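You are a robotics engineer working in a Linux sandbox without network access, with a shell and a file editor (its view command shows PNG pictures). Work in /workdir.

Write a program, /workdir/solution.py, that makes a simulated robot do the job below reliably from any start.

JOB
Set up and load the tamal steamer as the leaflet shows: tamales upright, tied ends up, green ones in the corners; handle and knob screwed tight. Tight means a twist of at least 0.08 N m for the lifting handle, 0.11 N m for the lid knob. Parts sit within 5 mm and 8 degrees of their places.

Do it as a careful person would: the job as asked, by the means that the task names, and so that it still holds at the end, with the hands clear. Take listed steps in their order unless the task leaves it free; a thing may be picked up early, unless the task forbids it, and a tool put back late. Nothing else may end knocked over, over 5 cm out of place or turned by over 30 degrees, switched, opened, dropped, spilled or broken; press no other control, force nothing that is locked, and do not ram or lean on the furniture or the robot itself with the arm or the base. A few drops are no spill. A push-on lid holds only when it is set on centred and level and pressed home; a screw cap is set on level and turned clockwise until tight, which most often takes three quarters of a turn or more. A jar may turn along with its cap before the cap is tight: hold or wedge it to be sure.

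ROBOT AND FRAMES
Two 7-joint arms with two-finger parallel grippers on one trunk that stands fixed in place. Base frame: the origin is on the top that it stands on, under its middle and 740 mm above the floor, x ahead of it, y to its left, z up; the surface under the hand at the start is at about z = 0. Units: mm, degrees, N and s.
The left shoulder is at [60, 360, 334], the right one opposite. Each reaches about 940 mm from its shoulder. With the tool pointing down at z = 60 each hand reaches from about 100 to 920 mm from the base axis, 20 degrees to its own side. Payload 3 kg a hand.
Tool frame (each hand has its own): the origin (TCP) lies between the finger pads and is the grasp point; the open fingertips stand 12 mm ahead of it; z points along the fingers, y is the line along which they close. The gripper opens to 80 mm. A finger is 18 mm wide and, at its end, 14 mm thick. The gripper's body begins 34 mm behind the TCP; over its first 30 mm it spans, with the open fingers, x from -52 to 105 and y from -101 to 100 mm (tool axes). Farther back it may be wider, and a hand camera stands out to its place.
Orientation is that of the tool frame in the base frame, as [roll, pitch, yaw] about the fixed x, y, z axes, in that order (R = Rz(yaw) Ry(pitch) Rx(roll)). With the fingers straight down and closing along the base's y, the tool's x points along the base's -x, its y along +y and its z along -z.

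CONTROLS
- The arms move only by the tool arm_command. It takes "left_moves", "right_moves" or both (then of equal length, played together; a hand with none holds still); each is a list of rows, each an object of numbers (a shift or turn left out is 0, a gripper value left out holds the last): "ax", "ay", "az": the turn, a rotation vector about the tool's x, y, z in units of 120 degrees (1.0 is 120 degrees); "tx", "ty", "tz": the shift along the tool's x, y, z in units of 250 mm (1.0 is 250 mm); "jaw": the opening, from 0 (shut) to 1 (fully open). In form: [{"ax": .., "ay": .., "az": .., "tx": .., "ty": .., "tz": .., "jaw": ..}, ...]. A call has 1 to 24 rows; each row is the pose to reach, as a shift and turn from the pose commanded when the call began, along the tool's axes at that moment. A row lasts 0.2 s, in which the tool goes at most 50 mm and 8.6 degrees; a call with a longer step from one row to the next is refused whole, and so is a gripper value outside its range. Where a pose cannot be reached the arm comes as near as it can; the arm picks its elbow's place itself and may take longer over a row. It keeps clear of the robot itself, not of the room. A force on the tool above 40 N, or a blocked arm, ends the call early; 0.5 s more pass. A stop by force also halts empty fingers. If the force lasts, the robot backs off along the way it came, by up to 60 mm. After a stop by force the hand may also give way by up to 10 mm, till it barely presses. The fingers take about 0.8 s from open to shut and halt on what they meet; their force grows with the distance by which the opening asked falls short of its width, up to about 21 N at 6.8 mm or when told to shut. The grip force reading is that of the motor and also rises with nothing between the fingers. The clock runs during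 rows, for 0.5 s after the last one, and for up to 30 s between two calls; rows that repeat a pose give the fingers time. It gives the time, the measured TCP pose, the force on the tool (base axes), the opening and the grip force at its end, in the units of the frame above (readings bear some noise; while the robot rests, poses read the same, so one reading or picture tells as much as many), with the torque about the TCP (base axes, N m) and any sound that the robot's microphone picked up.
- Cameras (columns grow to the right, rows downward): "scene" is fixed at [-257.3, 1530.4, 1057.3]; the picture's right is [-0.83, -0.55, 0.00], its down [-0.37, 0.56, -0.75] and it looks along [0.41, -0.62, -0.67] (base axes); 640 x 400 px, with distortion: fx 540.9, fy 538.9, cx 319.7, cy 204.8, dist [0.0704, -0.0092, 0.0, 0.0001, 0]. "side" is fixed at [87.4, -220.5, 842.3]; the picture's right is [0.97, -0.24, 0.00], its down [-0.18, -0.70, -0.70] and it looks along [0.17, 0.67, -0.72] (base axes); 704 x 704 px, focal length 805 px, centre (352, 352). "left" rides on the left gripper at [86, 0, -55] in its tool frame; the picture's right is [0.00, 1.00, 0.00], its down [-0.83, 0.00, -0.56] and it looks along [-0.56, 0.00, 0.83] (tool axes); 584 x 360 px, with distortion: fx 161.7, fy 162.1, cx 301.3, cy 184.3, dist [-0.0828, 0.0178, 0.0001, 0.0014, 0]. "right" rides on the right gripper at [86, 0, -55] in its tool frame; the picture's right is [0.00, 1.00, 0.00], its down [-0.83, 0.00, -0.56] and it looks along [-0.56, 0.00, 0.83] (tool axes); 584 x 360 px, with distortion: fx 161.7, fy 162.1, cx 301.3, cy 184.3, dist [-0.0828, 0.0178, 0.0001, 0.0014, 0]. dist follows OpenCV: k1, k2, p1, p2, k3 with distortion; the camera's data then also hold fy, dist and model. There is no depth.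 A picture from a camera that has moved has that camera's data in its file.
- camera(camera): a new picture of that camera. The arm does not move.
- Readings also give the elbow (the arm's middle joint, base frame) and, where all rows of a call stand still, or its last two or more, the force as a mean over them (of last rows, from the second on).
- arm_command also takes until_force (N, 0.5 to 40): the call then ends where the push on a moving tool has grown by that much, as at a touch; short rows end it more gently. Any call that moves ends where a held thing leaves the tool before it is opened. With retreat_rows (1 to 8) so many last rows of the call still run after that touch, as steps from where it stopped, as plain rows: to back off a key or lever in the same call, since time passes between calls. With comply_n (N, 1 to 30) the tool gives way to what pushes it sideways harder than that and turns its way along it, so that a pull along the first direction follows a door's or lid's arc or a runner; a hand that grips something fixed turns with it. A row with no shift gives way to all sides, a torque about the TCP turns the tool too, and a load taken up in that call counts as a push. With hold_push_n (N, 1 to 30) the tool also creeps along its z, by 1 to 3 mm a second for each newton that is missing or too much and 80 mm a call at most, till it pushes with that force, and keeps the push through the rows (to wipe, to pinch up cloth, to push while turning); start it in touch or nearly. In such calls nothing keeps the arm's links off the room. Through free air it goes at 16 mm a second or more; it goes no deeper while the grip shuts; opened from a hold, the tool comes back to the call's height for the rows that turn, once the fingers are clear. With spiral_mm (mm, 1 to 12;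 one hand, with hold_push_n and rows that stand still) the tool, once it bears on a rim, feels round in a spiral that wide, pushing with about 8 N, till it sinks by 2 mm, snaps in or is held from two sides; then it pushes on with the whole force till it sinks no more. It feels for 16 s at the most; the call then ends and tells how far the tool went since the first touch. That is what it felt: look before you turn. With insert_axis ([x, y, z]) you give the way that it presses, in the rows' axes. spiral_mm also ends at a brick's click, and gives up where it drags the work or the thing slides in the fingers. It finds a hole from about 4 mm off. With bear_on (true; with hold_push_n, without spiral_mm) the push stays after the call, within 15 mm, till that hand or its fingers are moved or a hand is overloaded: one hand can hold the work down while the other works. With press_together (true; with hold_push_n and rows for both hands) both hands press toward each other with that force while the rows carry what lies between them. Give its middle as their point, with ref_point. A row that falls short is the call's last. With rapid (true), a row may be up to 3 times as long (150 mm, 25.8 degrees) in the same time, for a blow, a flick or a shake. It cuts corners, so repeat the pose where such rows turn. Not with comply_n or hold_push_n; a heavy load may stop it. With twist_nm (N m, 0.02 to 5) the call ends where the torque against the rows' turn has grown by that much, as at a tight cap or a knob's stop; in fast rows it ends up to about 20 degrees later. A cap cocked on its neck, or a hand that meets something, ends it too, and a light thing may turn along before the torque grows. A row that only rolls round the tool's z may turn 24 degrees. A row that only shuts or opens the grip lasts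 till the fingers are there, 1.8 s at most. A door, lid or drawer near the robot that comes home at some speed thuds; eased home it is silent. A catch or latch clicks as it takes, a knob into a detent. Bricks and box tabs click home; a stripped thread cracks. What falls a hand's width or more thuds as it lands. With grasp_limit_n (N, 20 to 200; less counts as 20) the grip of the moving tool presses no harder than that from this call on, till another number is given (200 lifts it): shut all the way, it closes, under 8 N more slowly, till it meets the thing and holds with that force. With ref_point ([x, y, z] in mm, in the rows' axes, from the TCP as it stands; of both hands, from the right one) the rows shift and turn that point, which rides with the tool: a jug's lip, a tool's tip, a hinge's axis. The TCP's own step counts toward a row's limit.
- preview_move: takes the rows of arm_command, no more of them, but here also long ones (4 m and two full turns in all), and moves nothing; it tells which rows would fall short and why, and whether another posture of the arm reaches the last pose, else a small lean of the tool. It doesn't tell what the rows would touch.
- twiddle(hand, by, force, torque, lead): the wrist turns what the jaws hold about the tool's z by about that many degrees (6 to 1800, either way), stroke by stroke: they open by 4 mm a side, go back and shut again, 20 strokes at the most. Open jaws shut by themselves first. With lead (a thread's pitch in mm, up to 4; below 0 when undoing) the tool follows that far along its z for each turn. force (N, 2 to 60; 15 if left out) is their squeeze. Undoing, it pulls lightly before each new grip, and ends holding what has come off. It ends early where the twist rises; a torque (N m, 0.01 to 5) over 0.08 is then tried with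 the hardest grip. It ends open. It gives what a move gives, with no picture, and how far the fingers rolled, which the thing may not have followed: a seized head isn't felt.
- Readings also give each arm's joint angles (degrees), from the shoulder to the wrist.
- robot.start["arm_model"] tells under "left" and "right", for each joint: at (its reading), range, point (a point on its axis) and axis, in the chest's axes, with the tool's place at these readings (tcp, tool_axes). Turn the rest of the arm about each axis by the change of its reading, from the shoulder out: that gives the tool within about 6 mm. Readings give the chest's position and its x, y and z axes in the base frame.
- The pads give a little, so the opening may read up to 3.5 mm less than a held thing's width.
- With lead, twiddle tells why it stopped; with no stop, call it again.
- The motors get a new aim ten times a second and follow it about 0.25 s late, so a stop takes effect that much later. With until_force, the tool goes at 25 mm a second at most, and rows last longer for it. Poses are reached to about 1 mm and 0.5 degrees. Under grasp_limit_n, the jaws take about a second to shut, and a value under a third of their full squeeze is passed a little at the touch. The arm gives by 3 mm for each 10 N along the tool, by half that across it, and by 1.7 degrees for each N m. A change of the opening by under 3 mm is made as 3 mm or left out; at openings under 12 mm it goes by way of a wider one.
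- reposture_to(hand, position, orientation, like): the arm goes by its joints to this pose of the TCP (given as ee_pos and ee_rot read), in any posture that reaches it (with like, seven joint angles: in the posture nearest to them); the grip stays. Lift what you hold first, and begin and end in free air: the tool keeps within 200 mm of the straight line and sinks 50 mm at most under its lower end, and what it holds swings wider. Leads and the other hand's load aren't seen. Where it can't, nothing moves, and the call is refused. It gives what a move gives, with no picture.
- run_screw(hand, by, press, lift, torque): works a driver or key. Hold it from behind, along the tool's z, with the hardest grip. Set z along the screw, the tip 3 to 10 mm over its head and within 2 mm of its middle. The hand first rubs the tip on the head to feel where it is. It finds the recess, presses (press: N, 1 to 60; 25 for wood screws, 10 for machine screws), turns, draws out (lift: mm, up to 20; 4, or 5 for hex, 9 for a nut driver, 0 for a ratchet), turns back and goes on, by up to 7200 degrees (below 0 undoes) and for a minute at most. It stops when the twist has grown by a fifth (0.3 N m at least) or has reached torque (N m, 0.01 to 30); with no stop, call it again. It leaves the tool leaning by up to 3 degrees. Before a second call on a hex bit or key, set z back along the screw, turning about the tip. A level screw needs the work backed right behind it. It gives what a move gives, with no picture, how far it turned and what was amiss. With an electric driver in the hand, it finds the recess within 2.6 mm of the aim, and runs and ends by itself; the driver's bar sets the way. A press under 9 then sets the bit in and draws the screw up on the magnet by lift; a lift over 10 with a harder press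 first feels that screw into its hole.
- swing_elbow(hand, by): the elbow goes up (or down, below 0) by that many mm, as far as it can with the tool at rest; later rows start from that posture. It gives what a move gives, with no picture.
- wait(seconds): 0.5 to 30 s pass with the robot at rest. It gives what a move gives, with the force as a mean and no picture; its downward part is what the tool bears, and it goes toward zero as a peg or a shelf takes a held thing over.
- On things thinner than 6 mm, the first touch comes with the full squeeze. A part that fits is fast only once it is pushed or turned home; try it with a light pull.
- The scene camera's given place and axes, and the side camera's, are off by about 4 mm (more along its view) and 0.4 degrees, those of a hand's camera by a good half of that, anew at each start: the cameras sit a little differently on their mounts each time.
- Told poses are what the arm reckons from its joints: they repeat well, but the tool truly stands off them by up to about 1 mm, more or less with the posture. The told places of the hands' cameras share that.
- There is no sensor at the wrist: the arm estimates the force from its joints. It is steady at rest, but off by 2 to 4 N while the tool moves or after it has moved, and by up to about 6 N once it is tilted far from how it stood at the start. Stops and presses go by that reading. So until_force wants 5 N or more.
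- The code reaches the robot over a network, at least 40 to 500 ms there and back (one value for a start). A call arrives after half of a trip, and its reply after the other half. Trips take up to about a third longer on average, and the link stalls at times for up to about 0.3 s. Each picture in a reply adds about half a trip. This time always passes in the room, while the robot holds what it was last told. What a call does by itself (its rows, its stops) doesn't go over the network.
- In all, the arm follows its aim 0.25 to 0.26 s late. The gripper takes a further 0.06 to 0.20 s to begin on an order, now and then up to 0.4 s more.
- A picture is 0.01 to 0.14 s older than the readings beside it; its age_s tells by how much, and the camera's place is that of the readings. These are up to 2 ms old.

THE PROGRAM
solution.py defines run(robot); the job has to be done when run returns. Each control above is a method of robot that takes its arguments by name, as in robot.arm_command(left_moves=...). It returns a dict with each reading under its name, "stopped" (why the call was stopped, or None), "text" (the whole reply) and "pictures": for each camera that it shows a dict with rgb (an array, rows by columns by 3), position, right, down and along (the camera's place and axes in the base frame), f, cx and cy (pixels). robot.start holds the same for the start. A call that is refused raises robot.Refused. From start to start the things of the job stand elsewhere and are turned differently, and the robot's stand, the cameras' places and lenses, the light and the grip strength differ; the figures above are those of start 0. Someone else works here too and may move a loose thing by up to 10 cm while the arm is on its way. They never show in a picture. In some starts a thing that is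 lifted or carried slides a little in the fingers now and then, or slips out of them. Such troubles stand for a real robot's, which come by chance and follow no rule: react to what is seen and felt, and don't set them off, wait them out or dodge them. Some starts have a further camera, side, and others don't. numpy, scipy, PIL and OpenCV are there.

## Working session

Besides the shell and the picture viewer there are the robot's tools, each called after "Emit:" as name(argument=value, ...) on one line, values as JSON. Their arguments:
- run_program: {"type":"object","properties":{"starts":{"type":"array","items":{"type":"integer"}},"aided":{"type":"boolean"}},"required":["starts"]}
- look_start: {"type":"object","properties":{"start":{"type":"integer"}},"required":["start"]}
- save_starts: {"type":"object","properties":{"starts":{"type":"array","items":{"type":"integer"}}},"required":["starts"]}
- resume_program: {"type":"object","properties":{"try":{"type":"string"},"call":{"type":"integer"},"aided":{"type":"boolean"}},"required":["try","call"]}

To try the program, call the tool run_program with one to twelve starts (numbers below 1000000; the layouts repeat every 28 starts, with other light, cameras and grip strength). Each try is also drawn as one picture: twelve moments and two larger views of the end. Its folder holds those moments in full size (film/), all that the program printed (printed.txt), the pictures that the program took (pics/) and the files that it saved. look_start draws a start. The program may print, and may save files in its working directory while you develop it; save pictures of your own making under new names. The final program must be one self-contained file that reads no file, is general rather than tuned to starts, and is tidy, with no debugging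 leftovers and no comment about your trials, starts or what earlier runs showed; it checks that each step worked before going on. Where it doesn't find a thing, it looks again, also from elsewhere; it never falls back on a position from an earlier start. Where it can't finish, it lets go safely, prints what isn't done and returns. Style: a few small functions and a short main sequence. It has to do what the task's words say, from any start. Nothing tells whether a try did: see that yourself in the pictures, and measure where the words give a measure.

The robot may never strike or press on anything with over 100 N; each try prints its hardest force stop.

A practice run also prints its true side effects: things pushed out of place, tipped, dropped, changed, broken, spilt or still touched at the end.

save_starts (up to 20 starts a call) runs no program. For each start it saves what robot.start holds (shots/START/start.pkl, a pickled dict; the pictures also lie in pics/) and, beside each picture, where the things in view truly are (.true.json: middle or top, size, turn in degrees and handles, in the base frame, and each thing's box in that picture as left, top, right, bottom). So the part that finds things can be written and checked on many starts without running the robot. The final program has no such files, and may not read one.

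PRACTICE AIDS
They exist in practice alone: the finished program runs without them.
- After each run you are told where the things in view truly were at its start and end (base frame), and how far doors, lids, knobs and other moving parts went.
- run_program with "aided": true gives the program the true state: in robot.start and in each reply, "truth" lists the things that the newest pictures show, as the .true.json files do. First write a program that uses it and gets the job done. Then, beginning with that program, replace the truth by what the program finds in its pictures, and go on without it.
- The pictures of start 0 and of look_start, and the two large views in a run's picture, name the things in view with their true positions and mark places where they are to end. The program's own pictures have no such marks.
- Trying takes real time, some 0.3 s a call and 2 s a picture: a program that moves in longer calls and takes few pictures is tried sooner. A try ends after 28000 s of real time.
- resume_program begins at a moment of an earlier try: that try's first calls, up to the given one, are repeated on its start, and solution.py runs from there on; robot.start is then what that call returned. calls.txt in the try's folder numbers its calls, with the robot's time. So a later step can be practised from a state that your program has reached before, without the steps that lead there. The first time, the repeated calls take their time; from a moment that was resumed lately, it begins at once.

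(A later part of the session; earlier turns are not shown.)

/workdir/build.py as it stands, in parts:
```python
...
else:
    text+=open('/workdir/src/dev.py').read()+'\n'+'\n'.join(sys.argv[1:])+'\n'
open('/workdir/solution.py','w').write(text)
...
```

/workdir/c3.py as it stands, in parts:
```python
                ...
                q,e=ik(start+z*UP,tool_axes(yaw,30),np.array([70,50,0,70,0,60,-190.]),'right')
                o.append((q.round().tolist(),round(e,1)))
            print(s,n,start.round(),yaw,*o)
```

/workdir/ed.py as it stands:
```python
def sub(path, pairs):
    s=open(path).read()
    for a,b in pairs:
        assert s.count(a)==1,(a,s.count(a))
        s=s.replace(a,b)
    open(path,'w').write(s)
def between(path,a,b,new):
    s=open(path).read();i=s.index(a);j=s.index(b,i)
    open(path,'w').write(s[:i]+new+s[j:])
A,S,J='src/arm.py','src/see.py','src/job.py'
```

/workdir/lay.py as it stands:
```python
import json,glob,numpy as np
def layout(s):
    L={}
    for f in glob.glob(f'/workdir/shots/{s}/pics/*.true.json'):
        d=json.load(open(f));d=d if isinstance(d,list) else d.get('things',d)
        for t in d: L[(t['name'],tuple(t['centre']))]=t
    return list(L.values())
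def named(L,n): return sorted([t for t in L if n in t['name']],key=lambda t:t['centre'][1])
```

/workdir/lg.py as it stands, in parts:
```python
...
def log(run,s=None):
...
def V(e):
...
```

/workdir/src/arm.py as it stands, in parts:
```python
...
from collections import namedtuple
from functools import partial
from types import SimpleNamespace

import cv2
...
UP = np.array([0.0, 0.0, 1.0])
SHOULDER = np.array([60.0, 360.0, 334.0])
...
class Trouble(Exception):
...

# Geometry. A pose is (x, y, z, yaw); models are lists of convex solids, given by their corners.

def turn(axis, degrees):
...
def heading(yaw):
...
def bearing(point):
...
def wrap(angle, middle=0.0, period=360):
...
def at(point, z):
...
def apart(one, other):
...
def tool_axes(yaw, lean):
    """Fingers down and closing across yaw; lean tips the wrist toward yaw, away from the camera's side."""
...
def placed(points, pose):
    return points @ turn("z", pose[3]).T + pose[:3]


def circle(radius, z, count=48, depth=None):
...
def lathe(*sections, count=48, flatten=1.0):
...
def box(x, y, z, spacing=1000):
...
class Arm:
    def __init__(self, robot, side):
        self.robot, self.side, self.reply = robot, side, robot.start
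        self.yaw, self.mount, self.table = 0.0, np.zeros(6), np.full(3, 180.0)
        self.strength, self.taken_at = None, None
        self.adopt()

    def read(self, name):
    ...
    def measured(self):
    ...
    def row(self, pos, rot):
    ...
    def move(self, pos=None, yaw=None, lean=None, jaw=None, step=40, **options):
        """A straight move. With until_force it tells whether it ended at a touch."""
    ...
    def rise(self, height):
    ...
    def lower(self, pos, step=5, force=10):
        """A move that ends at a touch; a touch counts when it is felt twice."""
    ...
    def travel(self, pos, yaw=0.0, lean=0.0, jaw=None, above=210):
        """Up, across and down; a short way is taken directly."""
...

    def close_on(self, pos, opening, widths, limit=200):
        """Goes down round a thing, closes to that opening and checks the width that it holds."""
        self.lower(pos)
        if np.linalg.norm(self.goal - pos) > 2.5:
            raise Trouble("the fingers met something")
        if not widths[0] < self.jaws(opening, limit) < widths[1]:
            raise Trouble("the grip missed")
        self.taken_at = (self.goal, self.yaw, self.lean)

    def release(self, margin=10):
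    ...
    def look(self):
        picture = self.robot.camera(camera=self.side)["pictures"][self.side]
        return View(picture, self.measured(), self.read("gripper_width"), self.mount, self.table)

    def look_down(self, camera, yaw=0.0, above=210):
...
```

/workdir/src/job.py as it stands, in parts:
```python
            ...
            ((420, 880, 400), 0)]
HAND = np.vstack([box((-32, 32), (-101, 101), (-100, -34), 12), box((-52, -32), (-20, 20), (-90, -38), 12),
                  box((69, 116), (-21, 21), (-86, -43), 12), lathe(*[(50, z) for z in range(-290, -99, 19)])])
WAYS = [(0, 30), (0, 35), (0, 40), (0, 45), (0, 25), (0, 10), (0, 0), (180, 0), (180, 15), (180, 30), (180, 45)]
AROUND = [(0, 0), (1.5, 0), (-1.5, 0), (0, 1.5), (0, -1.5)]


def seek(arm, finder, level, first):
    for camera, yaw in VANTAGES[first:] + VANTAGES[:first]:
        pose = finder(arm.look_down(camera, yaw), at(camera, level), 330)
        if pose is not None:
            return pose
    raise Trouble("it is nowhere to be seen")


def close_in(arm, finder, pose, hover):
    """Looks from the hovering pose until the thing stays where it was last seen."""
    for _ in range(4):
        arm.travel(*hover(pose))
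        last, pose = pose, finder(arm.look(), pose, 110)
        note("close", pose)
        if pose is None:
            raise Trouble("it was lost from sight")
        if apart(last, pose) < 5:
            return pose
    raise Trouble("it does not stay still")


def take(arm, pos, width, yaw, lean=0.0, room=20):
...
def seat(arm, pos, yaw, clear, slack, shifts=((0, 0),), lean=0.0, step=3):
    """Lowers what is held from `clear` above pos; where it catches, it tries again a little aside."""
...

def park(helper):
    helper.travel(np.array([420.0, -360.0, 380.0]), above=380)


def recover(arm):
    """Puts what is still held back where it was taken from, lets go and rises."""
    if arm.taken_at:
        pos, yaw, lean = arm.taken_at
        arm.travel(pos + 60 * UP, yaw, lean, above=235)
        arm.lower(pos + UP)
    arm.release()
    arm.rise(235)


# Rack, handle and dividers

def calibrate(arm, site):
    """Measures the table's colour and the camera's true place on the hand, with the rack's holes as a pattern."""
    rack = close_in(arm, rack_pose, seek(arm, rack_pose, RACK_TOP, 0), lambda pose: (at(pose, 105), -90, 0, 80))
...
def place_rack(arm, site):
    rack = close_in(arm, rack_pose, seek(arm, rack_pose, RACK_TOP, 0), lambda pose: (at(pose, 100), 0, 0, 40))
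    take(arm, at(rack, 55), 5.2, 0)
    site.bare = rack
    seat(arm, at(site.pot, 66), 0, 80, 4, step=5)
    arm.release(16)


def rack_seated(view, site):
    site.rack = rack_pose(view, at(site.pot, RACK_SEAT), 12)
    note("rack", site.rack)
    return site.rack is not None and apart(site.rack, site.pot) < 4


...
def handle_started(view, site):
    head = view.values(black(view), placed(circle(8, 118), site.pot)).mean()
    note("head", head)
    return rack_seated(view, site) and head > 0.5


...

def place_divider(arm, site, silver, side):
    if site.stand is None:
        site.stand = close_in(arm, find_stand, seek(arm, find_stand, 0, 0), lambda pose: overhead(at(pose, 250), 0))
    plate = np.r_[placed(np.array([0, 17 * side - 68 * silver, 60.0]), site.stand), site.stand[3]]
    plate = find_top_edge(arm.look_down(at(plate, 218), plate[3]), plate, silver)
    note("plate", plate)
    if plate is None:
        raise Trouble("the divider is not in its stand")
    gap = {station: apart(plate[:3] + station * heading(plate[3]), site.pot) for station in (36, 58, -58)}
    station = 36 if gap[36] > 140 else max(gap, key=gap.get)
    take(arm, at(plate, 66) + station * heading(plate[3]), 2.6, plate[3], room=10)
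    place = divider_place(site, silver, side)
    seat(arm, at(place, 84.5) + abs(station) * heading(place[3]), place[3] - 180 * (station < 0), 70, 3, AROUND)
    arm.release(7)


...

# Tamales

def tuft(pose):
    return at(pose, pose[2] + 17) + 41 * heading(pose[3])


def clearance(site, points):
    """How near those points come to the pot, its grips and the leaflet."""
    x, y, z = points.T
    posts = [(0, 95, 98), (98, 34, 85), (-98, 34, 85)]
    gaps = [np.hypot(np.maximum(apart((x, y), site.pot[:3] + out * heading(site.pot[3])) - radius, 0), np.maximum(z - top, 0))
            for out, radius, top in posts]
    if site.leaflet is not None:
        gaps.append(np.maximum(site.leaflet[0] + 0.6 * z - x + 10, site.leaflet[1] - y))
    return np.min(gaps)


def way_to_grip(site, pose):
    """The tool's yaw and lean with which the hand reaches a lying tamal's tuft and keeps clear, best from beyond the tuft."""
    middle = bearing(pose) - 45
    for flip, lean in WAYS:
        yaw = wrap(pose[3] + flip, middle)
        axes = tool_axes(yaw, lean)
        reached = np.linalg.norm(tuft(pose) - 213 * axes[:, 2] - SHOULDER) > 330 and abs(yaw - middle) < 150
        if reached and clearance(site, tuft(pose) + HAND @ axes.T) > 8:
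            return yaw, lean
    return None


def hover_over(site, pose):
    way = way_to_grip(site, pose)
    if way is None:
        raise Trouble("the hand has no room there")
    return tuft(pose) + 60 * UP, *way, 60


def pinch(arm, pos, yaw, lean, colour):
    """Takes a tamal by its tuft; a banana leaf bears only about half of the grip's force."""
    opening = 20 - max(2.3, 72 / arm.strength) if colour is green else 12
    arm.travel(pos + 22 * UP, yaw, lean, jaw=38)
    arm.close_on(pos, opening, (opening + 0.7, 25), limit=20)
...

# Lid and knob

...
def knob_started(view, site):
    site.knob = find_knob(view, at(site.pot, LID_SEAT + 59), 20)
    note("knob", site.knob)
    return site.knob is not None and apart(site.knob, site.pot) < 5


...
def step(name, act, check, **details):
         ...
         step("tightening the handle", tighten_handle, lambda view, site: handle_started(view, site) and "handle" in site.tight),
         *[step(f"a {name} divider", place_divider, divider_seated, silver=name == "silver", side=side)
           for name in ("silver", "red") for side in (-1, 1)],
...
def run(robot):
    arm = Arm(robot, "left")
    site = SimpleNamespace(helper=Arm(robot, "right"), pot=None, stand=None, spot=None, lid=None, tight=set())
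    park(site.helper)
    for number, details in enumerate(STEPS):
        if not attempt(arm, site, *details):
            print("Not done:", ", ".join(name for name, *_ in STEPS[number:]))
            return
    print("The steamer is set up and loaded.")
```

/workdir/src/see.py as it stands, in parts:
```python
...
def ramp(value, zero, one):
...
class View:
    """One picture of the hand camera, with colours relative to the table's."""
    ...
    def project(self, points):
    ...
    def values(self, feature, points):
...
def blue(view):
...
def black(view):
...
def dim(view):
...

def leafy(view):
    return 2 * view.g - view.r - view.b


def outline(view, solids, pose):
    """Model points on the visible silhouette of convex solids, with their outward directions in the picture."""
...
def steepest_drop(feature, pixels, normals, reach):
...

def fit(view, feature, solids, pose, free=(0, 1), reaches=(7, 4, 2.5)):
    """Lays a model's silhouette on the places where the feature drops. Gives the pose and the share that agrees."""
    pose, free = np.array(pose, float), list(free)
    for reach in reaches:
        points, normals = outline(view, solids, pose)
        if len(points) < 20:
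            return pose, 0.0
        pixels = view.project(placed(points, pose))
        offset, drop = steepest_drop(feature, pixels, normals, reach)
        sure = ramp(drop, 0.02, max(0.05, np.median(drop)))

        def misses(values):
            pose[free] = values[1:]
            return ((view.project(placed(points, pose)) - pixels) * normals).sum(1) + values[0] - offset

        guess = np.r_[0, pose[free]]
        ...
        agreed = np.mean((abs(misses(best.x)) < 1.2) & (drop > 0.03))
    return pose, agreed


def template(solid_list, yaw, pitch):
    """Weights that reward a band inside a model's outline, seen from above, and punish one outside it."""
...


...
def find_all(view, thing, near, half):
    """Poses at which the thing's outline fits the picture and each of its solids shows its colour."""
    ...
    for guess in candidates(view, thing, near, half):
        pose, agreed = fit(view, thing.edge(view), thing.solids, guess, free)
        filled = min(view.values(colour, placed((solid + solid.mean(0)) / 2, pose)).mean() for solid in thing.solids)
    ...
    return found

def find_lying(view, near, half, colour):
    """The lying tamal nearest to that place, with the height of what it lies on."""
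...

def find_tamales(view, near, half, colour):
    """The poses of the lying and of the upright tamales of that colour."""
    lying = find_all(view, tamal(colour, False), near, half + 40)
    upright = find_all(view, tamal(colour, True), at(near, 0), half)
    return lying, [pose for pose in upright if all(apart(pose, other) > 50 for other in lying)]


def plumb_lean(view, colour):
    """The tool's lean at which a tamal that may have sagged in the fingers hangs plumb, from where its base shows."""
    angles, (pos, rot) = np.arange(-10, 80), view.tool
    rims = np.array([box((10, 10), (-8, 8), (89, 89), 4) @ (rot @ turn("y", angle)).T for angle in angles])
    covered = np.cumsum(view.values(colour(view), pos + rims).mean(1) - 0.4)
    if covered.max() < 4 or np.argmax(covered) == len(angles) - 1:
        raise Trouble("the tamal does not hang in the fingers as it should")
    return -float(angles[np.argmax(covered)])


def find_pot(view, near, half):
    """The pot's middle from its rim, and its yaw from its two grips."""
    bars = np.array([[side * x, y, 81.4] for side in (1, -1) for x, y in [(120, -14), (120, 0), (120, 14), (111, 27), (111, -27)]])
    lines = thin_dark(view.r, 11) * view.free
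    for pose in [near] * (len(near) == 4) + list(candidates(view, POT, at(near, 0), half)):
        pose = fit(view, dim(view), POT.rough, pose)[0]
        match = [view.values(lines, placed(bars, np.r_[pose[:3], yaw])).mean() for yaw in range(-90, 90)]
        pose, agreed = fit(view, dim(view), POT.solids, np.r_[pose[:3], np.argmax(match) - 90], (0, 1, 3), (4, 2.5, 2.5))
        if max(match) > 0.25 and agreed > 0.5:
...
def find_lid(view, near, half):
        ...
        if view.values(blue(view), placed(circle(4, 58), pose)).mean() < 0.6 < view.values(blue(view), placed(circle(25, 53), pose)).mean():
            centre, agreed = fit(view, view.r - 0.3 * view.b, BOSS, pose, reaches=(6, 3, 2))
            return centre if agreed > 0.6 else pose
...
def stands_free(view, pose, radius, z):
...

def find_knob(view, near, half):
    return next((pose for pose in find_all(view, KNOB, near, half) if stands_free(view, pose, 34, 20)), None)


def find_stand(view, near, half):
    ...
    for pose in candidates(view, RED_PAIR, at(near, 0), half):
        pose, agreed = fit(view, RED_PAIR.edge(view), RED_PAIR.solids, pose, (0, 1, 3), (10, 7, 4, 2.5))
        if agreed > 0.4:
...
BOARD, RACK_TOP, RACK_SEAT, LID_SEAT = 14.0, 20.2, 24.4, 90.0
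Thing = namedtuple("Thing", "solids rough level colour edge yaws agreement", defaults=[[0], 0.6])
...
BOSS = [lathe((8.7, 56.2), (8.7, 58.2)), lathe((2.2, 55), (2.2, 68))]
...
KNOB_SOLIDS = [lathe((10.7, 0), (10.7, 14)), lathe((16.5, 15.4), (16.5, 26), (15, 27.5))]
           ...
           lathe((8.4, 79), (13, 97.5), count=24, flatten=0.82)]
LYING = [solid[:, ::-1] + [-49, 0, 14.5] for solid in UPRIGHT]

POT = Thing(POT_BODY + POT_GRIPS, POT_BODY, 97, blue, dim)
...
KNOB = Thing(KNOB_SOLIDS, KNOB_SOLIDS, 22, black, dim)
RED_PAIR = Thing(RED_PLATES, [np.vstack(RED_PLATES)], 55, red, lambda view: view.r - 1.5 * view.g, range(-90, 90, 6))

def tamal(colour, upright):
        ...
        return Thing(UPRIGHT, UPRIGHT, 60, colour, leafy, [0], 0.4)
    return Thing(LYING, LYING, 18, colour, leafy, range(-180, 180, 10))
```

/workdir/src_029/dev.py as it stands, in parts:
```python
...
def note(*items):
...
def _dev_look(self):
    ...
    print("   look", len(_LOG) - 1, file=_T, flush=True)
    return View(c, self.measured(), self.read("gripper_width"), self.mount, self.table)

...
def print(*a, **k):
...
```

View /workdir/v/a.png

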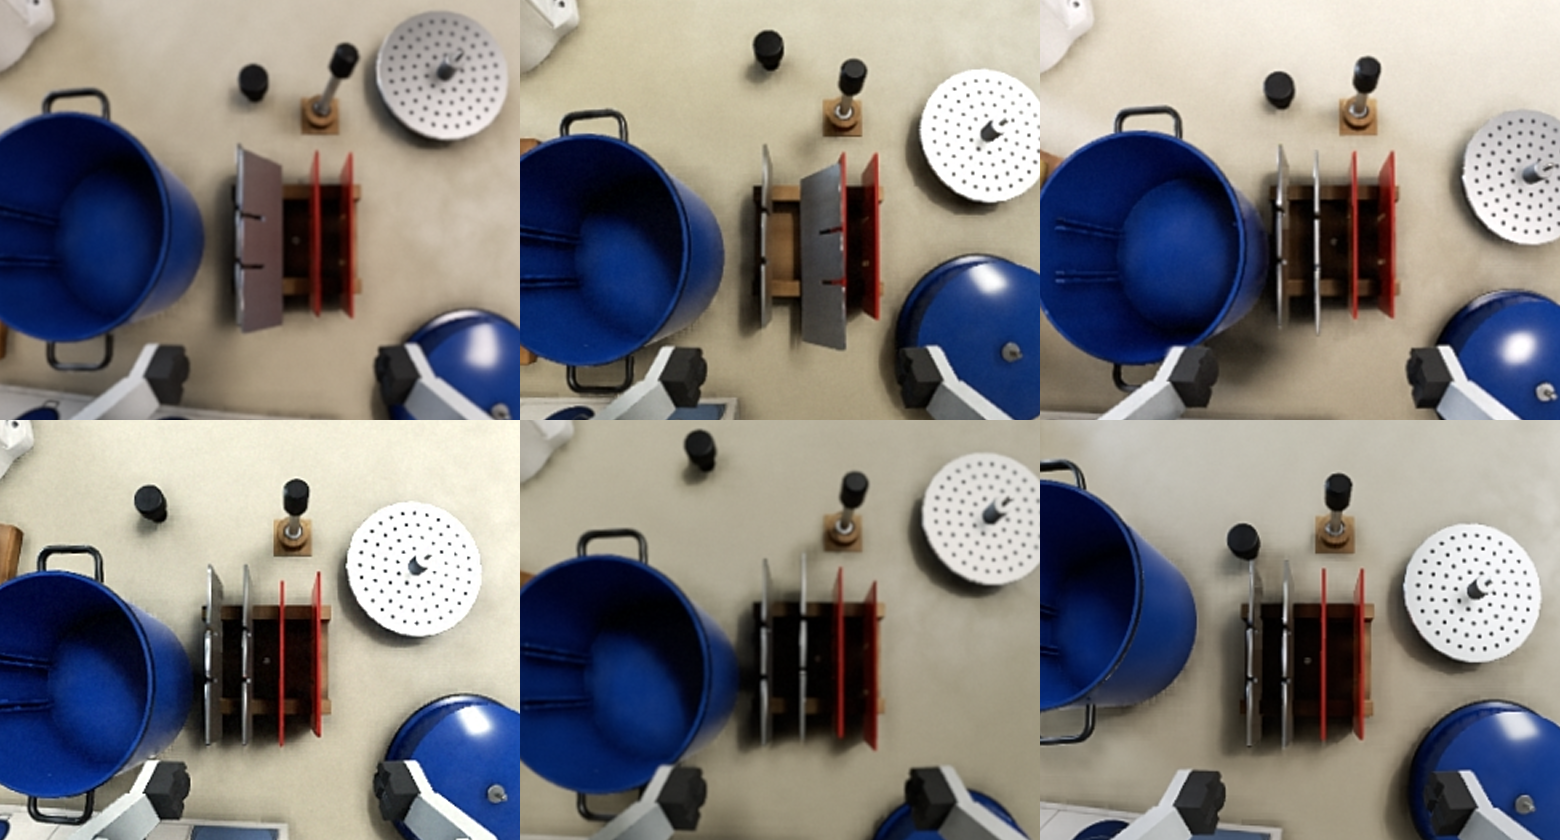

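```bash
cd /workdir && python3 - <<'E'
from ed import *
sub(A,[('''# Geometry. A pose is (x, y, z, yaw); models''','''# Geometry. A pose is (x, y, z, yaw), with pitch and roll if need be; models'''),
('''    return points @ turn("z", pose[3]).T + pose[:3]''','''    return points @ turn("ZYX", [*pose[3:], 0, 0][:3]).T + pose[:3]'''),
('''    def close_on(self, pos, opening, widths, limit=200):''','''    def close_on(self, pos, opening, widths, limit=200, slack=2.5):'''),
('''self.goal - pos) > 2.5:''','''self.goal - pos) > slack:'''),
('''        return View(picture, self.measured(), self.read("gripper_width"), self.mount, self.table)
''','''        self.view = View(picture, self.measured(), self.read("gripper_width"), self.mount, self.table)
        return self.view
'''),
('''self.strength, self.taken_at = None, None''','''self.strength, self.taken_at, self.view = None, None, None''')])
sub('src/dev.py',[('''    return View(c, self.measured(), self.read("gripper_width"), self.mount, self.table)''','''    self.view = View(c, self.measured(), self.read("gripper_width"), self.mount, self.table)
    return self.view''')])
between(S,'def fit(','def template(','''def fit(views, edge, solids, pose, free=(0, 1), reaches=(7, 4, 2.5)):
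    """Lays a model's silhouette on the places where the edge feature drops. Gives the pose and the share that agrees."""
    pose, free, features = np.array(pose, float), list(free), [edge(view) for view in views]
    for reach in reaches:
        outlines = [outline(view, solids, pose) for view in views]
        if min(len(points) for points, _ in outlines) < 20:
            return pose, 0.0

        def pixels():
            return [view.project(placed(points, pose)) for view, (points, _) in zip(views, outlines)]

        def misses(values):
            pose[free] = values[1:]
            return ((np.vstack(pixels()) - before) * np.vstack(normals)).sum(1) + values[0] - offset

        before, normals, guess = np.vstack(pixels()), [normal for _, normal in outlines], np.r_[0, pose[free]]
        offset, drop = np.hstack([steepest_drop(*ray, reach) for ray in zip(features, pixels(), normals)])
        sure = ramp(drop, 0.02, max(0.05, np.median(drop)))
        best = least_squares(lambda v: np.r_[sure * misses(v), 2 * v[0], 0.02 * (v - guess)], guess, loss="cauchy", f_scale=reach / 6)
        agreed = np.mean((abs(misses(best.x)) < 1.2) & (drop > 0.03))
    return pose, agreed


''')
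between(S,'def find_lying(','def plumb_lean(','''def find_tamales(view, near, half, colour):
    """The middles of the tamales of that colour, with x toward the tuft and y across the wide side."""
    lying = find_all(view, tamal(colour, False), at(near, 24), half + 40)
    upright = [pose for pose in find_all(view, tamal(colour, True), at(near, 0), half) if all(apart(pose, other) > 50 for other in lying)]
    return [np.r_[pose, 0, 0] for pose in lying] + [np.r_[at(pose, 49), 0, -90, 0] for pose in upright]


def find_tamal(view, near, half, colour):
    return min(find_tamales(view, near, half, colour), key=partial(apart, near), default=None)


def stands(pose):
    return pose[4] < -60


def refine_tamal(views, pose):
    """Two views give a tamal's height, its tilt and how it is turned about its axis."""
    spin, free = (3, (0, 1, 2, 3)) if stands(pose) else (5, (0, 1, 2, 3, 4, 5))
    fits = [fit(views, leafy, LYING, pose + angle * np.eye(6)[spin], free, (7, 5, 3, 2.5)) for angle in (10, 80)]
    return max(fits, key=lambda result: result[1])[0]


''')
sub(S,[('fit(view, thing.edge(view), thing.solids, guess, free)','fit([view], thing.edge, thing.solids, guess, free)'),
('fit(view, dim(view), POT.rough, pose)','fit([view], dim, POT.rough, pose)'),
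('fit(view, dim(view), POT.solids,','fit([view], dim, POT.solids,'),
('fit(view, view.r - 0.3 * view.b, BOSS,','fit([view], unblue, BOSS,'),
('fit(view, RED_PAIR.edge(view), RED_PAIR.solids','fit([view], RED_PAIR.edge, RED_PAIR.solids'),
('''def leafy(view):''','''def unblue(view):
    return view.r - 0.3 * view.b


def leafy(view):'''),
('[-49, 0, 14.5]','[-49, 0, 0]'),('LYING, LYING, 18, colour','LYING, LYING, 3, colour'),
('''RED_PAIR = Thing(''','''FITTED_KNOB = Thing(KNOB_SOLIDS, KNOB_SOLIDS, 22, lambda view: 1 - blue(view), lambda view: -blue(view))
RED_PAIR = Thing(''')])

between(J,'HAND = ','def seek(','''HAND = np.vstack([box((-32, 32), (-101, 101), (-100, -34), 12), box((-52, -32), (-20, 20), (-90, -38), 12),
                  box((69, 116), (-21, 21), (-86, -43), 12), lathe(*[(50, z) for z in range(-290, -99, 19)])])
FINGER_CORE = np.vstack([box((-9, 9), (0, 14), (-26, 12), 9), box((-11, 11), (14, 28), (-34, -26), 9)])
WAYS = [(0, 30), (0, 35), (0, 40), (0, 45), (0, 25), (0, 10), (0, 0), (180, 0), (180, 15), (180, 30), (180, 45)]
AROUND = sorted(product((0, -2, 2, -4, 4, -6, 6), (0, -1.5, 1.5)), key=lambda shift: np.hypot(shift[0] / 2, shift[1]))


''')
sub(A,[('from functools import partial\n','from functools import partial\nfrom itertools import product\n')])
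between(J,'def park(','# Rack, handle','''def recover(arm):
    """Puts what is still held back where it was taken from, lets go and rises."""
    if arm.taken_at:
        pos, yaw, lean = arm.taken_at
        arm.travel(pos + 60 * UP, yaw, lean, above=235)
        try:
            seat(arm, pos + UP, yaw, 30, 10, AROUND[:5], lean)
        except Trouble:
            arm.lower(pos)
    arm.release()
    arm.rise(235)


''')
between(J,'# Tamales','# Lid and knob','''# Tamales

def tuft(pose):
    return placed(np.array([41.0, 0, 0]), pose) + 2 * UP


def has_room(site, pos, yaw, lean, opening, others):
    """Whether the hand can stand there: not folded onto the shoulder, and clear of the pot, the leaflet and those tamales."""
    axes = tool_axes(yaw, lean)
    if np.linalg.norm(pos - 213 * axes[:, 2] - SHOULDER) < 330 or abs(yaw - bearing(pos) + 45) > 150:
        return False
    finger = FINGER_CORE + [0, opening / 2, 0]
    x, y, z = (pos + np.vstack([HAND, finger, finger * [1, -1, 1]]) @ axes.T).T
    posts = [(site.pot[:3] + out * heading(site.pot[3]), radius, top) for out, radius, top in [(0, 102, 105), (98, 41, 92), (-98, 41, 92)]]
    for pose, (along, radius) in product(others, [(-32, 19), (-5, 19), (16, 16), (38, 13)]):
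        middle = placed(np.array([along, 0, 0]), pose)
        posts.append((middle, radius + 2, middle[2] + radius))
    if any(np.any((apart((x, y), middle) < radius) & (z < top)) for middle, radius, top in posts):
        return False
    return site.leaflet is None or not np.any((x > site.leaflet[0] + 0.6 * z) & (y > site.leaflet[1] - 8))


def way_to_grip(site, pose, others):
    """The tool's yaw and lean for a tamal's tuft: across the wide side of an upright one, best from beyond a lying one."""
    ways = [(flip + angle, 30) for angle in (0, 90, 45, -45) for flip in (0, 180)] if stands(pose) else WAYS
    ways = [(wrap(pose[3] + angle, bearing(pose) - 45), lean) for angle, lean in ways]
    return next((way for way in ways if has_room(site, tuft(pose), *way, 38, others)), None)


def way_to_nudge(site, pose, others):
    """How one fingertip can swing an end of a lying tamal round: where the tool begins and ends, its yaw and its lean."""
    options = []
    for end, side in product((1, -1), repeat=2):
        pivot, yaw = pose[:3] - 20 * end * heading(pose[3]), pose[3] - 38 * end * side
        result = np.r_[pivot + 20 * end * heading(yaw), yaw, 0, 0]
        tips = [placed(np.array([along * end, across * side, 11]), pose[:4]) for along, across in [(42, 45), (28, -18)]]
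        for lean, yaw, finger in product((30, 40, 45, 15, 0), bearing(pose) - 45 + np.arange(-140, 141, 10), (47, -47)):
            start, stop = (tip - finger * heading(yaw + 90) for tip in tips)
            if has_room(site, start, yaw, lean, 80, [pose, *others]) and has_room(site, stop, yaw, lean, 80, others):
                options.append(((way_to_grip(site, result, others) is None, apart(tuft(result), site.row)), start, stop, yaw, lean))
                break
    if not options:
        raise Trouble("the hand has no room at the tamal")
    return min(options, key=lambda option: option[0])[1:]


def nudge(arm, start, stop, yaw, lean):
    arm.travel(start + 40 * UP, yaw, lean, jaw=80, above=150)
    arm.lower(start)
    arm.move(stop, step=5, until_force=10)
    arm.move(arm.goal + 0.1 * (start - stop))
    arm.rise(150)


def pinch(arm, pose, yaw, lean, colour):
    """Takes a tamal by its tuft; a banana leaf bears only about half of the grip's force."""
    across = (placed(np.array([0, 1.0, 0]), pose) - pose[:3]) @ heading(yaw + 90)
    opening = 17 + 3 * across ** 2 - max(2.3, 72 / arm.strength) if colour is green else 12
    arm.travel(tuft(pose) + 25 * UP, yaw, lean, jaw=38, above=140)
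    arm.close_on(tuft(pose), opening, (opening + 0.7, 25), limit=20, slack=8)


def stand_up(arm, site, pose, colour):
    """Stands the tamal in the fingers on the bare spot. After an awkward grip it is only laid where the first one lay."""
    arm.move(at(arm.goal, 118), step=15)
    if arm.lean < 25 or abs(wrap(arm.yaw - pose[3])) > 90:
        arm.move(at(site.lane, 118), wrap(arm.yaw - pose[3] + site.lane[3], -100))
        arm.lower(at(tuft(site.lane), 33), step=8)
    else:
        arm.move(at(site.spot, 118), 0)
        arm.move(lean=-30)
        arm.move(lean=max(plumb_lean(arm.look(), colour), -56))
        note("plumb", arm.lean)
        arm.move(at(site.spot, 100))
        arm.lower(at(site.spot, 88), step=2, force=6)
    arm.release(20)
    arm.rise(140)


def loose_tamales(view, near, half, colour, site):
    return [pose for pose in find_tamales(view, near, half, colour) if apart(pose, site.pot) > 110] or None


def choose_spot(site, row):
    """A bare spot beyond the end of the row of tamales, where the hand keeps clear of the leaflet."""
    site.row, site.lane = np.median(row, 0), min(row, key=lambda pose: pose[1])
    site.spot = at(site.row, 0) + [125, -145, 0]
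    if site.leaflet is not None:
        site.spot[1] = min(site.spot[1], site.leaflet[1] - 115)


def survey(arm, pose, colour):
    """A tamal's exact pose from two pictures, and the other tamales around it."""
    def hover(pose):
        return np.array([np.clip(pose[0] + 40, 300, max(500, pose[0])), pose[1], 140]), 0, 30, 80

    pose, first = close_in(arm, partial(find_tamal, colour=colour), pose, hover, 140), arm.view
    arm.move(arm.goal - [0, 70, 0])
    pose = refine_tamal([first, arm.look()], pose)
    note("survey", pose)
    return pose, [other for kind in (green, corn) for other in find_tamales(first, pose, 120, kind) if apart(other, pose) > 25]


def take_upright_tamal(arm, site, colour):
    """Ends with a tamal of that colour hanging in the fingers; a lying one is first stood up."""
    pose = None
    for _ in range(8):
        if pose is None:
            found = seek(arm, partial(loose_tamales, colour=colour, site=site), BOARD, 1)
            if site.spot is None:
                choose_spot(site, found)
            pose = min(found, key=lambda pose: (not stands(pose), apart(pose, site.spot)))
        pose, others = survey(arm, pose, colour)
        way = way_to_grip(site, pose, others)
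        note("way", way, len(others))
        if way is None:
            nudge(arm, *way_to_nudge(site, pose, others))
            continue
        pinch(arm, pose, *way, colour)
        if stands(pose):
            return
        stand_up(arm, site, pose, colour)
        pose = arm.goal - [40, 0, 0]
    raise Trouble("no tamal could be stood up")


def load_tamal(arm, site, colour, cell, axis):
    take_upright_tamal(arm, site, colour)
    place = placed(np.array([*cell, RACK_SEAT + 91.5]), site.pot)
    yaw = wrap(site.pot[3] + axis, bearing(place), 180)
    arm.move(at(arm.goal, 150), step=15)
    arm.move(at(site.pot, 150) + (at(arm.goal, 0) - at(site.pot, 0)) * min(1, 190 / apart(arm.goal, site.pot)))
    arm.travel(at(place, 228), yaw, 30, above=228)
    seat(arm, place, yaw, 112, 20, AROUND[:9], 30, step=5)
    arm.release(10)


def tamal_loaded(view, site, colour, cell, axis):
    top = placed(circle(6, RACK_SEAT + 96) + [*cell, 0], site.pot)
    note("tuft", view.values(colour(view), top).mean())
    return view.values(colour(view), top).mean() > 0.5


''')
sub(J,[('def close_in(arm, finder, pose, hover):','def close_in(arm, finder, pose, hover, above=210):'),
('arm.travel(*hover(pose))','arm.travel(*hover(pose), above)'),
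('seat(arm, at(site.pot, 66), 0, 80, 4, step=5)','seat(arm, at(site.pot, 66), 0, 100, 12, AROUND, step=5)'),
('''    return site.rack is not None and apart(site.rack, site.pot) < 4
''','''    return site.rack is not None and apart(site.rack, site.pot) < 14
'''),
('''    head = view.values(black(view), placed(circle(8, 118), site.pot)).mean()
    note("head", head)
    return rack_seated(view, site) and head > 0.5
''','''    return rack_seated(view, site) and view.values(black(view) * (1 - blue(view)), placed(circle(8, 118), np.r_[at(site.rack, 0), 0])).mean() > 0.5
'''),
('''def place_divider(''','''def centre_rack(arm, site):
    if apart(site.rack, site.pot) > 1.5:
        take(arm, at(site.rack, 112), 23.3, wrap(np.degrees(np.arctan2(*(site.pot - site.rack)[1::-1])) + 90, bearing(site.pot), 180))
        arm.move(at(site.pot, 113), step=2)
        arm.release()


def rack_centred(view, site):
    return handle_started(view, site) and apart(site.rack, site.pot) < 2.5


def place_divider('''),
('place[3] - 180 * (station < 0), 70, 3, AROUND)','place[3] - 180 * (station < 0), 88, 12, AROUND, step=4)'),
('''    site.knob = find_knob(view, at(site.pot, LID_SEAT + 59), 20)
''','''    site.knob = next(iter(find_all(view, FITTED_KNOB, at(site.pot, LID_SEAT + 59), 20)), None)
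'''),
('''         *[step(f"a {name} divider"''','''         step("centring the rack", centre_rack, rack_centred),
         *[step(f"a {name} divider"'''),
('''    site = SimpleNamespace(helper=Arm(robot, "right"), pot=None, stand=None, spot=None, lid=None, tight=set())
    park(site.helper)
''','''    site = SimpleNamespace(pot=None, stand=None, spot=None, lid=None, tight=set())
    Arm(robot, "right").travel(np.array([420.0, -360.0, 380.0]), above=380)
''')])
sub(S,[('''def find_knob(view, near, half):
    return next((pose for pose in find_all(view, KNOB, near, half) if stands_free(view, pose, 34, 20)), None)''','''def find_knob(view, near, half):
    knobs = find_all(view, KNOB, near, half)
    return next((pose for pose in knobs if stands_free(view, pose, 34, 20) and view.values(blue(view), placed(circle(24, 20), pose)).mean() < 0.2), None)''')])
E
cat > c4.py <<'E'
from lg import *
from lay import *
import time
for s in range(28):
    L=layout(s);p=named(L,'pot')[0];pot=np.r_[p['centre'][:2],0,p['yaw']+90]
    site=SimpleNamespace(pot=pot,leaflet=np.array([pot[0]+196,230,0]))
    T=[np.r_[t['centre'],t['yaw']+90,0,0] for t in named(L,'banana')+named(L,'corn')]
    choose_spot(site,T[:4]);o=[]
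    for k,t in enumerate(T):
        w=way_to_grip(site,t,T[k+1:])
        if w is None:
            t0=time.time()
            try: a,b,y,l=way_to_nudge(site,t,T[k+1:]);o.append(('N',(a-tuft(t)).round().tolist(),(b-a).round().tolist(),int(y),l,round(time.time()-t0,1)))
            except Trouble: o.append('FAIL')
        else: o.append(w[1])
    print(s,o)
E
python3 c4.py
python3 - <<'E'
from lg import *
L=log(40,1);v=V(L[81]);print(find_all(v,FITTED_KNOB,np.array([340.35,553.55,149]),20),find_all(V(L[78]),FITTED_KNOB,np.array([340.35,553.55,149]),20))
print([find_knob(V(L[k]),np.array([300,600,0.]),330) for k in (79,82,83)])
L=log(24,0);print([(k,find_all(V(e),FITTED_KNOB,np.array([358,552,149.]),20)) for k,e in enumerate(L) if abs(wrap(e['rot'][2]+180-90))<3 and abs(e['rot'][1]+34)<2])
E
```

```text
0 [30, 30, 30, 30, 30, 30, 30, ('N', [2.0, -92.0, 9.0], [-17.0, 62.0, 0.0], -2, 30, 0.0)]
1 [30, 30, 30, 30, 30, 30, 30, ('N', [50.0, 54.0, 9.0], [-18.0, -62.0, 0.0], -79, 30, 0.0)]
2 [30, 30, 30, 30, 30, 30, 30, ('N', [50.0, -30.0, 9.0], [-21.0, 61.0, 0.0], -71, 45, 0.1)]
3 [30, 30, 30, 30, 30, 30, 30, ('N', [47.0, 53.0, 9.0], [-13.0, -63.0, 0.0], -80, 30, 0.0)]
4 [30, 30, 30, 30, 30, 30, 30, ('N', [54.0, 51.0, 9.0], [-23.0, -60.0, 0.0], -82, 30, 0.0)]
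5 [30, 30, 30, 30, 30, 30, 30, ('N', [54.0, 62.0, 9.0], [-27.0, -59.0, 0.0], -67, 30, 0.0)]
6 [30, 30, 30, 30, 30, 30, 30, 30]
7 [30, 30, 30, 30, 30, 30, 30, ('N', [-10.0, -89.0, 9.0], [-19.0, 62.0, 0.0], -18, 40, 0.0)]
8 [30, 30, 30, ('N', [41.0, 32.0, 9.0], [-6.0, -64.0, 0.0], -105, 30, 0.0), 30, 30, 30, ('N', [-19.0, -2.0, 9.0], [1.0, -65.0, 0.0], -11, 30, 0.0)]
9 [30, 30, 30, 30, 30, 30, 35, ('N', [-11.0, 1.0, 9.0], [-22.0, -61.0, 0.0], -21, 40, 0.0)]
10 [30, 30, 30, ('N', [34.0, 26.0, 9.0], [2.0, -65.0, 0.0], -112, 30, 0.1), 30, 30, 30, ('N', [-24.0, -3.0, 9.0], [8.0, -64.0, 0.0], -11, 40, 0.0)]
11 [30, 30, 30, 30, 30, 30, 30, 30]
12 [30, 30, 30, 30, 30, 30, 30, ('N', [58.0, 46.0, 9.0], [-28.0, -58.0, 0.0], -87, 30, 0.0)]
13 [30, 30, 30, 30, 30, 30, 30, ('N', [51.0, 57.0, 9.0], [-21.0, -61.0, 0.0], -74, 40, 0.0)]
14 [30, 30, 30, 30, 30, 30, 30, ('N', [44.0, 58.0, 9.0], [-11.0, -64.0, 0.0], -74, 30, 0.0)]
15 [30, 30, 30, 30, 30, 30, 35, ('N', [-18.0, -89.0, 9.0], [-8.0, 64.0, 0.0], -19, 40, 0.0)]
16 [30, 30, 30, ('N', [40.0, 34.0, 9.0], [-4.0, -64.0, 0.0], -103, 30, 0.1), 30, 30, 30, ('N', [-27.0, -0.0, 9.0], [3.0, -64.0, 0.0], -20, 40, 0.0)]
17 [30, 30, 30, 30, 30, 30, 30, ('N', [49.0, 49.0, 9.0], [-16.0, -62.0, 0.0], -85, 30, 0.0)]
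18 [30, 30, 30, 30, 30, 30, 30, ('N', [45.0, 62.0, 9.0], [-15.0, -63.0, 0.0], -68, 30, 0.0)]
19 [30, 30, 30, 30, 30, 30, 30, ('N', [47.0, 57.0, 9.0], [-15.0, -63.0, 0.0], -75, 30, 0.0)]
20 [30, 30, 30, 30, 30, 30, 30, ('N', [-10.0, -2.0, 9.0], [-7.0, -64.0, 0.0], -7, 30, 0.0)]
21 [30, 10, 10, 30, 30, 30, 30, ('N', [40.0, 57.0, 9.0], [-5.0, -64.0, 0.0], -75, 30, 0.0)]
22 [30, 30, 30, 30, 30, 30, 30, ('N', [50.0, -33.0, 9.0], [-18.0, 62.0, 0.0], -75, 45, 0.1)]
23 [30, 30, 30, 25, 30, 30, 30, ('N', [57.0, 47.0, 9.0], [-27.0, -59.0, 0.0], -85, 30, 0.0)]
24 [30, 30, 30, 30, 30, 30, 30, ('N', [54.0, 52.0, 9.0], [-24.0, -60.0, 0.0], -80, 30, 0.0)]
25 [30, 30, 30, 30, 30, 30, 30, ('N', [51.0, 60.0, 9.0], [-22.0, -61.0, 0.0], -70, 40, 0.0)]
26 [30, 30, 30, 30, 30, 30, 30, ('N', [38.0, 66.0, 9.0], [-6.0, -64.0, 0.0], -63, 30, 0.0)]
27 [30, 30, 30, 40, 30, 30, 35, ('N', [-11.0, -91.0, 9.0], [-13.0, 63.0, 0.0], -13, 40, 0.0)]
[array([339.88, 554.92, 149.  ,   0.  ])] []
[array([167.59, 705.48,   0.  ,   0.  ]), None, None]
[(8, []), (11, []), (14, []), (18, [array([359.23, 554.66, 149.  ,   0.  ])])]
```

```bash
cd /workdir && python3 - <<'E'
from ed import *
between(J,'def has_room(','def way_to_grip(','''def has_room(site, pos, yaw, lean, opening, others):
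    """Whether the hand can stand there, clear of the arm itself, the pot, the leaflet and those tamales."""
    axes = tool_axes(yaw, lean)
    if np.linalg.norm(pos - 213 * axes[:, 2] - SHOULDER) < 320 or abs(yaw - bearing(pos) + 45) > 150:
        return False
    finger = FINGER_CORE + [0, opening / 2, 0]
    x, y, z = (pos + np.vstack([HAND, finger, finger * [1, -1, 1]]) @ axes.T).T
    posts = [(SHOULDER, 105, 450), (site.pot, 99, 104), *[(site.pot[:3] + out * heading(site.pot[3]), 39, 90) for out in (98, -98)]]
    for pose, (along, radius) in product(others, [(-32, 19), (-5, 19), (16, 16), (38, 13)]):
        middle = placed(np.array([along, 0, 0]), pose)
        posts.append((middle, radius + 2, middle[2] + radius))
    if any(np.any((apart((x, y), middle) < radius) & (z < top)) for middle, radius, top in posts):
        return False
    return site.leaflet is None or not np.any((x > site.leaflet[0] + 0.6 * z) & (y > site.leaflet[1] - 8))


''')
between(J,'def way_to_nudge(','def nudge(','''def way_to_nudge(site, pose, others):
    """How one fingertip swings an end of a lying tamal toward the free board: the tool's start and stop, yaw and lean."""
    options = []
    for end in (1, -1):
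        side = np.sign((pose[:3] + 42 * end * heading(pose[3]) - site.row[:3]) @ heading(pose[3] + 90))
        swung = pose[3] - 38 * end * side
        result = np.r_[pose[:3] + 20 * end * (heading(swung) - heading(pose[3])), swung, 0, 0]
        yaws = bearing(pose) - 45 + np.arange(-140, 141, 7)
        for lean, gap, yaw, finger in product((30, 38, 45, 15, 0), (45, 35), yaws, (47, -47)):
            start, stop = (placed(np.array([along * end, across * side, 12]), pose[:4]) - finger * heading(yaw + 90)
                           for along, across in [(42, gap), (28, -18)])
            if has_room(site, start, yaw, lean, 80, [pose, *others]) and has_room(site, stop, yaw, lean, 80, others):
                options.append((way_to_grip(site, result, others) is None, -end, start, stop, yaw, lean))
                break
    if not options:
        raise Trouble("the hand has no room at the tamal")
    return min(options)[2:]


''')
s=open('c4.py').read()
s=s.replace("int(y),l,round(time.time()-t0,1)))","int(y),l,[(q.round().astype(int).tolist(),round(e,1)) for p in (a,b) for q,e in [ik(p,tool_axes(y,l),np.array([-bearing(p),0,0,150,0,60,y-bearing(p)]))]]))").replace("import time","import time\nfrom kin import ik").replace("print(s,o)","print(s,[x for x in o if x!=30])").replace("round(e,1)","int(e)")
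open('c4.py','w').write(s)
E
python3 c4.py
```

```text
0 [('N', [-18.0, 1.0, 10.0], [-11.0, -64.0, 0.0], -21, 30, [([2, 6, -1, 169, -18, 34, -3], 0), ([16, 6, 0, 169, -5, 35, -1], 0)])]
1 [('N', [51.0, 46.0, 10.0], [-18.0, -62.0, 0.0], -88, 30, [([-6, 11, -1, 161, -80, 30, -17], 0), ([8, 9, -2, 163, -70, 31, -14], 0)])]
2 [('N', [42.0, 48.0, 10.0], [-8.0, -54.0, 0.0], -73, 38, [([-8, 10, 1, 163, -74, 40, -9], 0), ([4, 10, 0, 165, -63, 40, -8], 0)])]
3 [('N', [47.0, 46.0, 10.0], [-13.0, -63.0, 0.0], -89, 30, [([-6, 11, -1, 161, -81, 30, -17], 0), ([9, 10, -2, 162, -70, 31, -15], 0)])]
4 [('N', [54.0, 43.0, 10.0], [-23.0, -60.0, 0.0], -91, 30, [([-2, 11, -1, 161, -80, 30, -17], 0), ([11, 9, -2, 163, -70, 31, -14], 0)])]
5 [('N', [57.0, 52.0, 10.0], [-27.0, -59.0, 0.0], -79, 30, [([-4, 11, -3, 160, -72, 31, -17], 0), ([7, 9, -3, 164, -64, 32, -13], 0)])]
6 []
7 ['FAIL']
8 [('N', [40.0, 30.0, 10.0], [-6.0, -64.0, 0.0], -108, 30, [([2, 18, -4, 148, -83, 27, -30], 0), ([16, 18, -7, 148, -73, 29, -30], 0)]), ('N', [36.0, 58.0, 10.0], [1.0, -65.0, 0.0], -72, 30, [([0, 9, -2, 165, -64, 32, -13], 0), ([15, 9, -4, 164, -51, 34, -12], 0)])]
9 [('N', [-13.0, 2.0, 10.0], [-22.0, -61.0, 0.0], -24, 38, [([-1, 9, -1, 166, -24, 42, -3], 0), ([13, 8, 0, 168, -11, 42, -1], 0)])]
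10 [('N', [34.0, 26.0, 10.0], [2.0, -65.0, 0.0], -112, 30, [([-10, 15, 4, 154, -97, 27, -24], 0), ([7, 15, -1, 154, -85, 28, -24], 0)]), ('N', [-23.0, -4.0, 10.0], [8.0, -64.0, 0.0], -9, 38, [([5, 8, 0, 169, -5, 41, 0], 0), ([18, 10, 0, 165, 8, 43, 1], 0)])]
11 []
12 [('N', [57.0, 35.0, 10.0], [-28.0, -58.0, 0.0], -100, 30, [([-6, 12, 1, 158, -89, 29, -20], 0), ([7, 10, -1, 161, -81, 30, -16], 0)])]
13 [('N', [51.0, 55.0, 10.0], [-21.0, -61.0, 0.0], -76, 38, [([-5, 11, 1, 163, -74, 40, -10], 0), ([9, 10, 0, 165, -62, 40, -8], 0)])]
14 [('N', [45.0, 54.0, 10.0], [-11.0, -64.0, 0.0], -79, 30, [([-3, 10, -2, 162, -71, 31, -15], 0), ([11, 9, -3, 163, -60, 33, -13], 0)])]
15 [('N', [-16.0, -8.0, 10.0], [-19.0, -52.0, 0.0], -25, 38, [([6, 9, 0, 167, -18, 42, -2], 0), ([18, 8, 0, 169, -6, 41, -1], 0)])]
16 [('N', [39.0, 31.0, 10.0], [-4.0, -64.0, 0.0], -106, 30, [([-3, 16, -1, 152, -88, 28, -26], 0), ([12, 16, -5, 152, -77, 29, -25], 0)]), ('N', [-3.0, -13.0, 10.0], [0.0, -55.0, 0.0], 5, 30, [([3, 6, 0, 170, 8, 34, 1], 0), ([15, 7, 1, 168, 19, 35, 3], 0)])]
17 [('N', [49.0, 41.0, 10.0], [-16.0, -62.0, 0.0], -94, 30, [([-2, 11, -1, 161, -82, 30, -17], 0), ([13, 10, -2, 163, -70, 31, -15], 0)])]
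18 [('N', [47.0, 58.0, 10.0], [-15.0, -63.0, 0.0], -73, 30, [([-7, 10, -3, 162, -70, 31, -15], 0), ([6, 9, -3, 165, -60, 32, -12], 0)])]
19 [('N', [49.0, 50.0, 10.0], [-15.0, -63.0, 0.0], -84, 30, [([-10, 11, -1, 161, -80, 30, -17], 0), ([4, 9, -2, 164, -70, 31, -14], 0)])]
20 [('N', [40.0, 62.0, 10.0], [-7.0, -64.0, 0.0], -68, 30, [([-3, 9, -2, 165, -63, 32, -12], 0), ([12, 8, -3, 165, -51, 33, -11], 0)])]
21 [10, 10, ('N', [41.0, 53.0, 10.0], [-5.0, -64.0, 0.0], -80, 30, [([-3, 10, -2, 162, -72, 31, -16], 0), ([12, 10, -4, 162, -59, 33, -14], 0)])]
22 [('N', [43.0, 51.0, 10.0], [-10.0, -54.0, 0.0], -70, 38, [([-5, 11, 0, 163, -68, 40, -10], 0), ([7, 10, -1, 164, -57, 41, -8], 0)])]
23 [25, ('N', [57.0, 37.0, 10.0], [-27.0, -59.0, 0.0], -98, 30, [([-8, 13, 1, 158, -89, 29, -20], 0), ([5, 10, -1, 162, -81, 30, -16], 0)])]
24 [('N', [55.0, 44.0, 10.0], [-24.0, -60.0, 0.0], -89, 30, [([-3, 11, -1, 161, -80, 30, -17], 0), ([10, 9, -2, 164, -70, 31, -14], 0)])]
25 []
26 [('N', [40.0, 59.0, 10.0], [-6.0, -64.0, 0.0], -71, 30, [([-5, 9, -2, 164, -68, 32, -13], 0), ([9, 9, -3, 165, -55, 33, -11], 0)])]
27 [35, 'FAIL']
```

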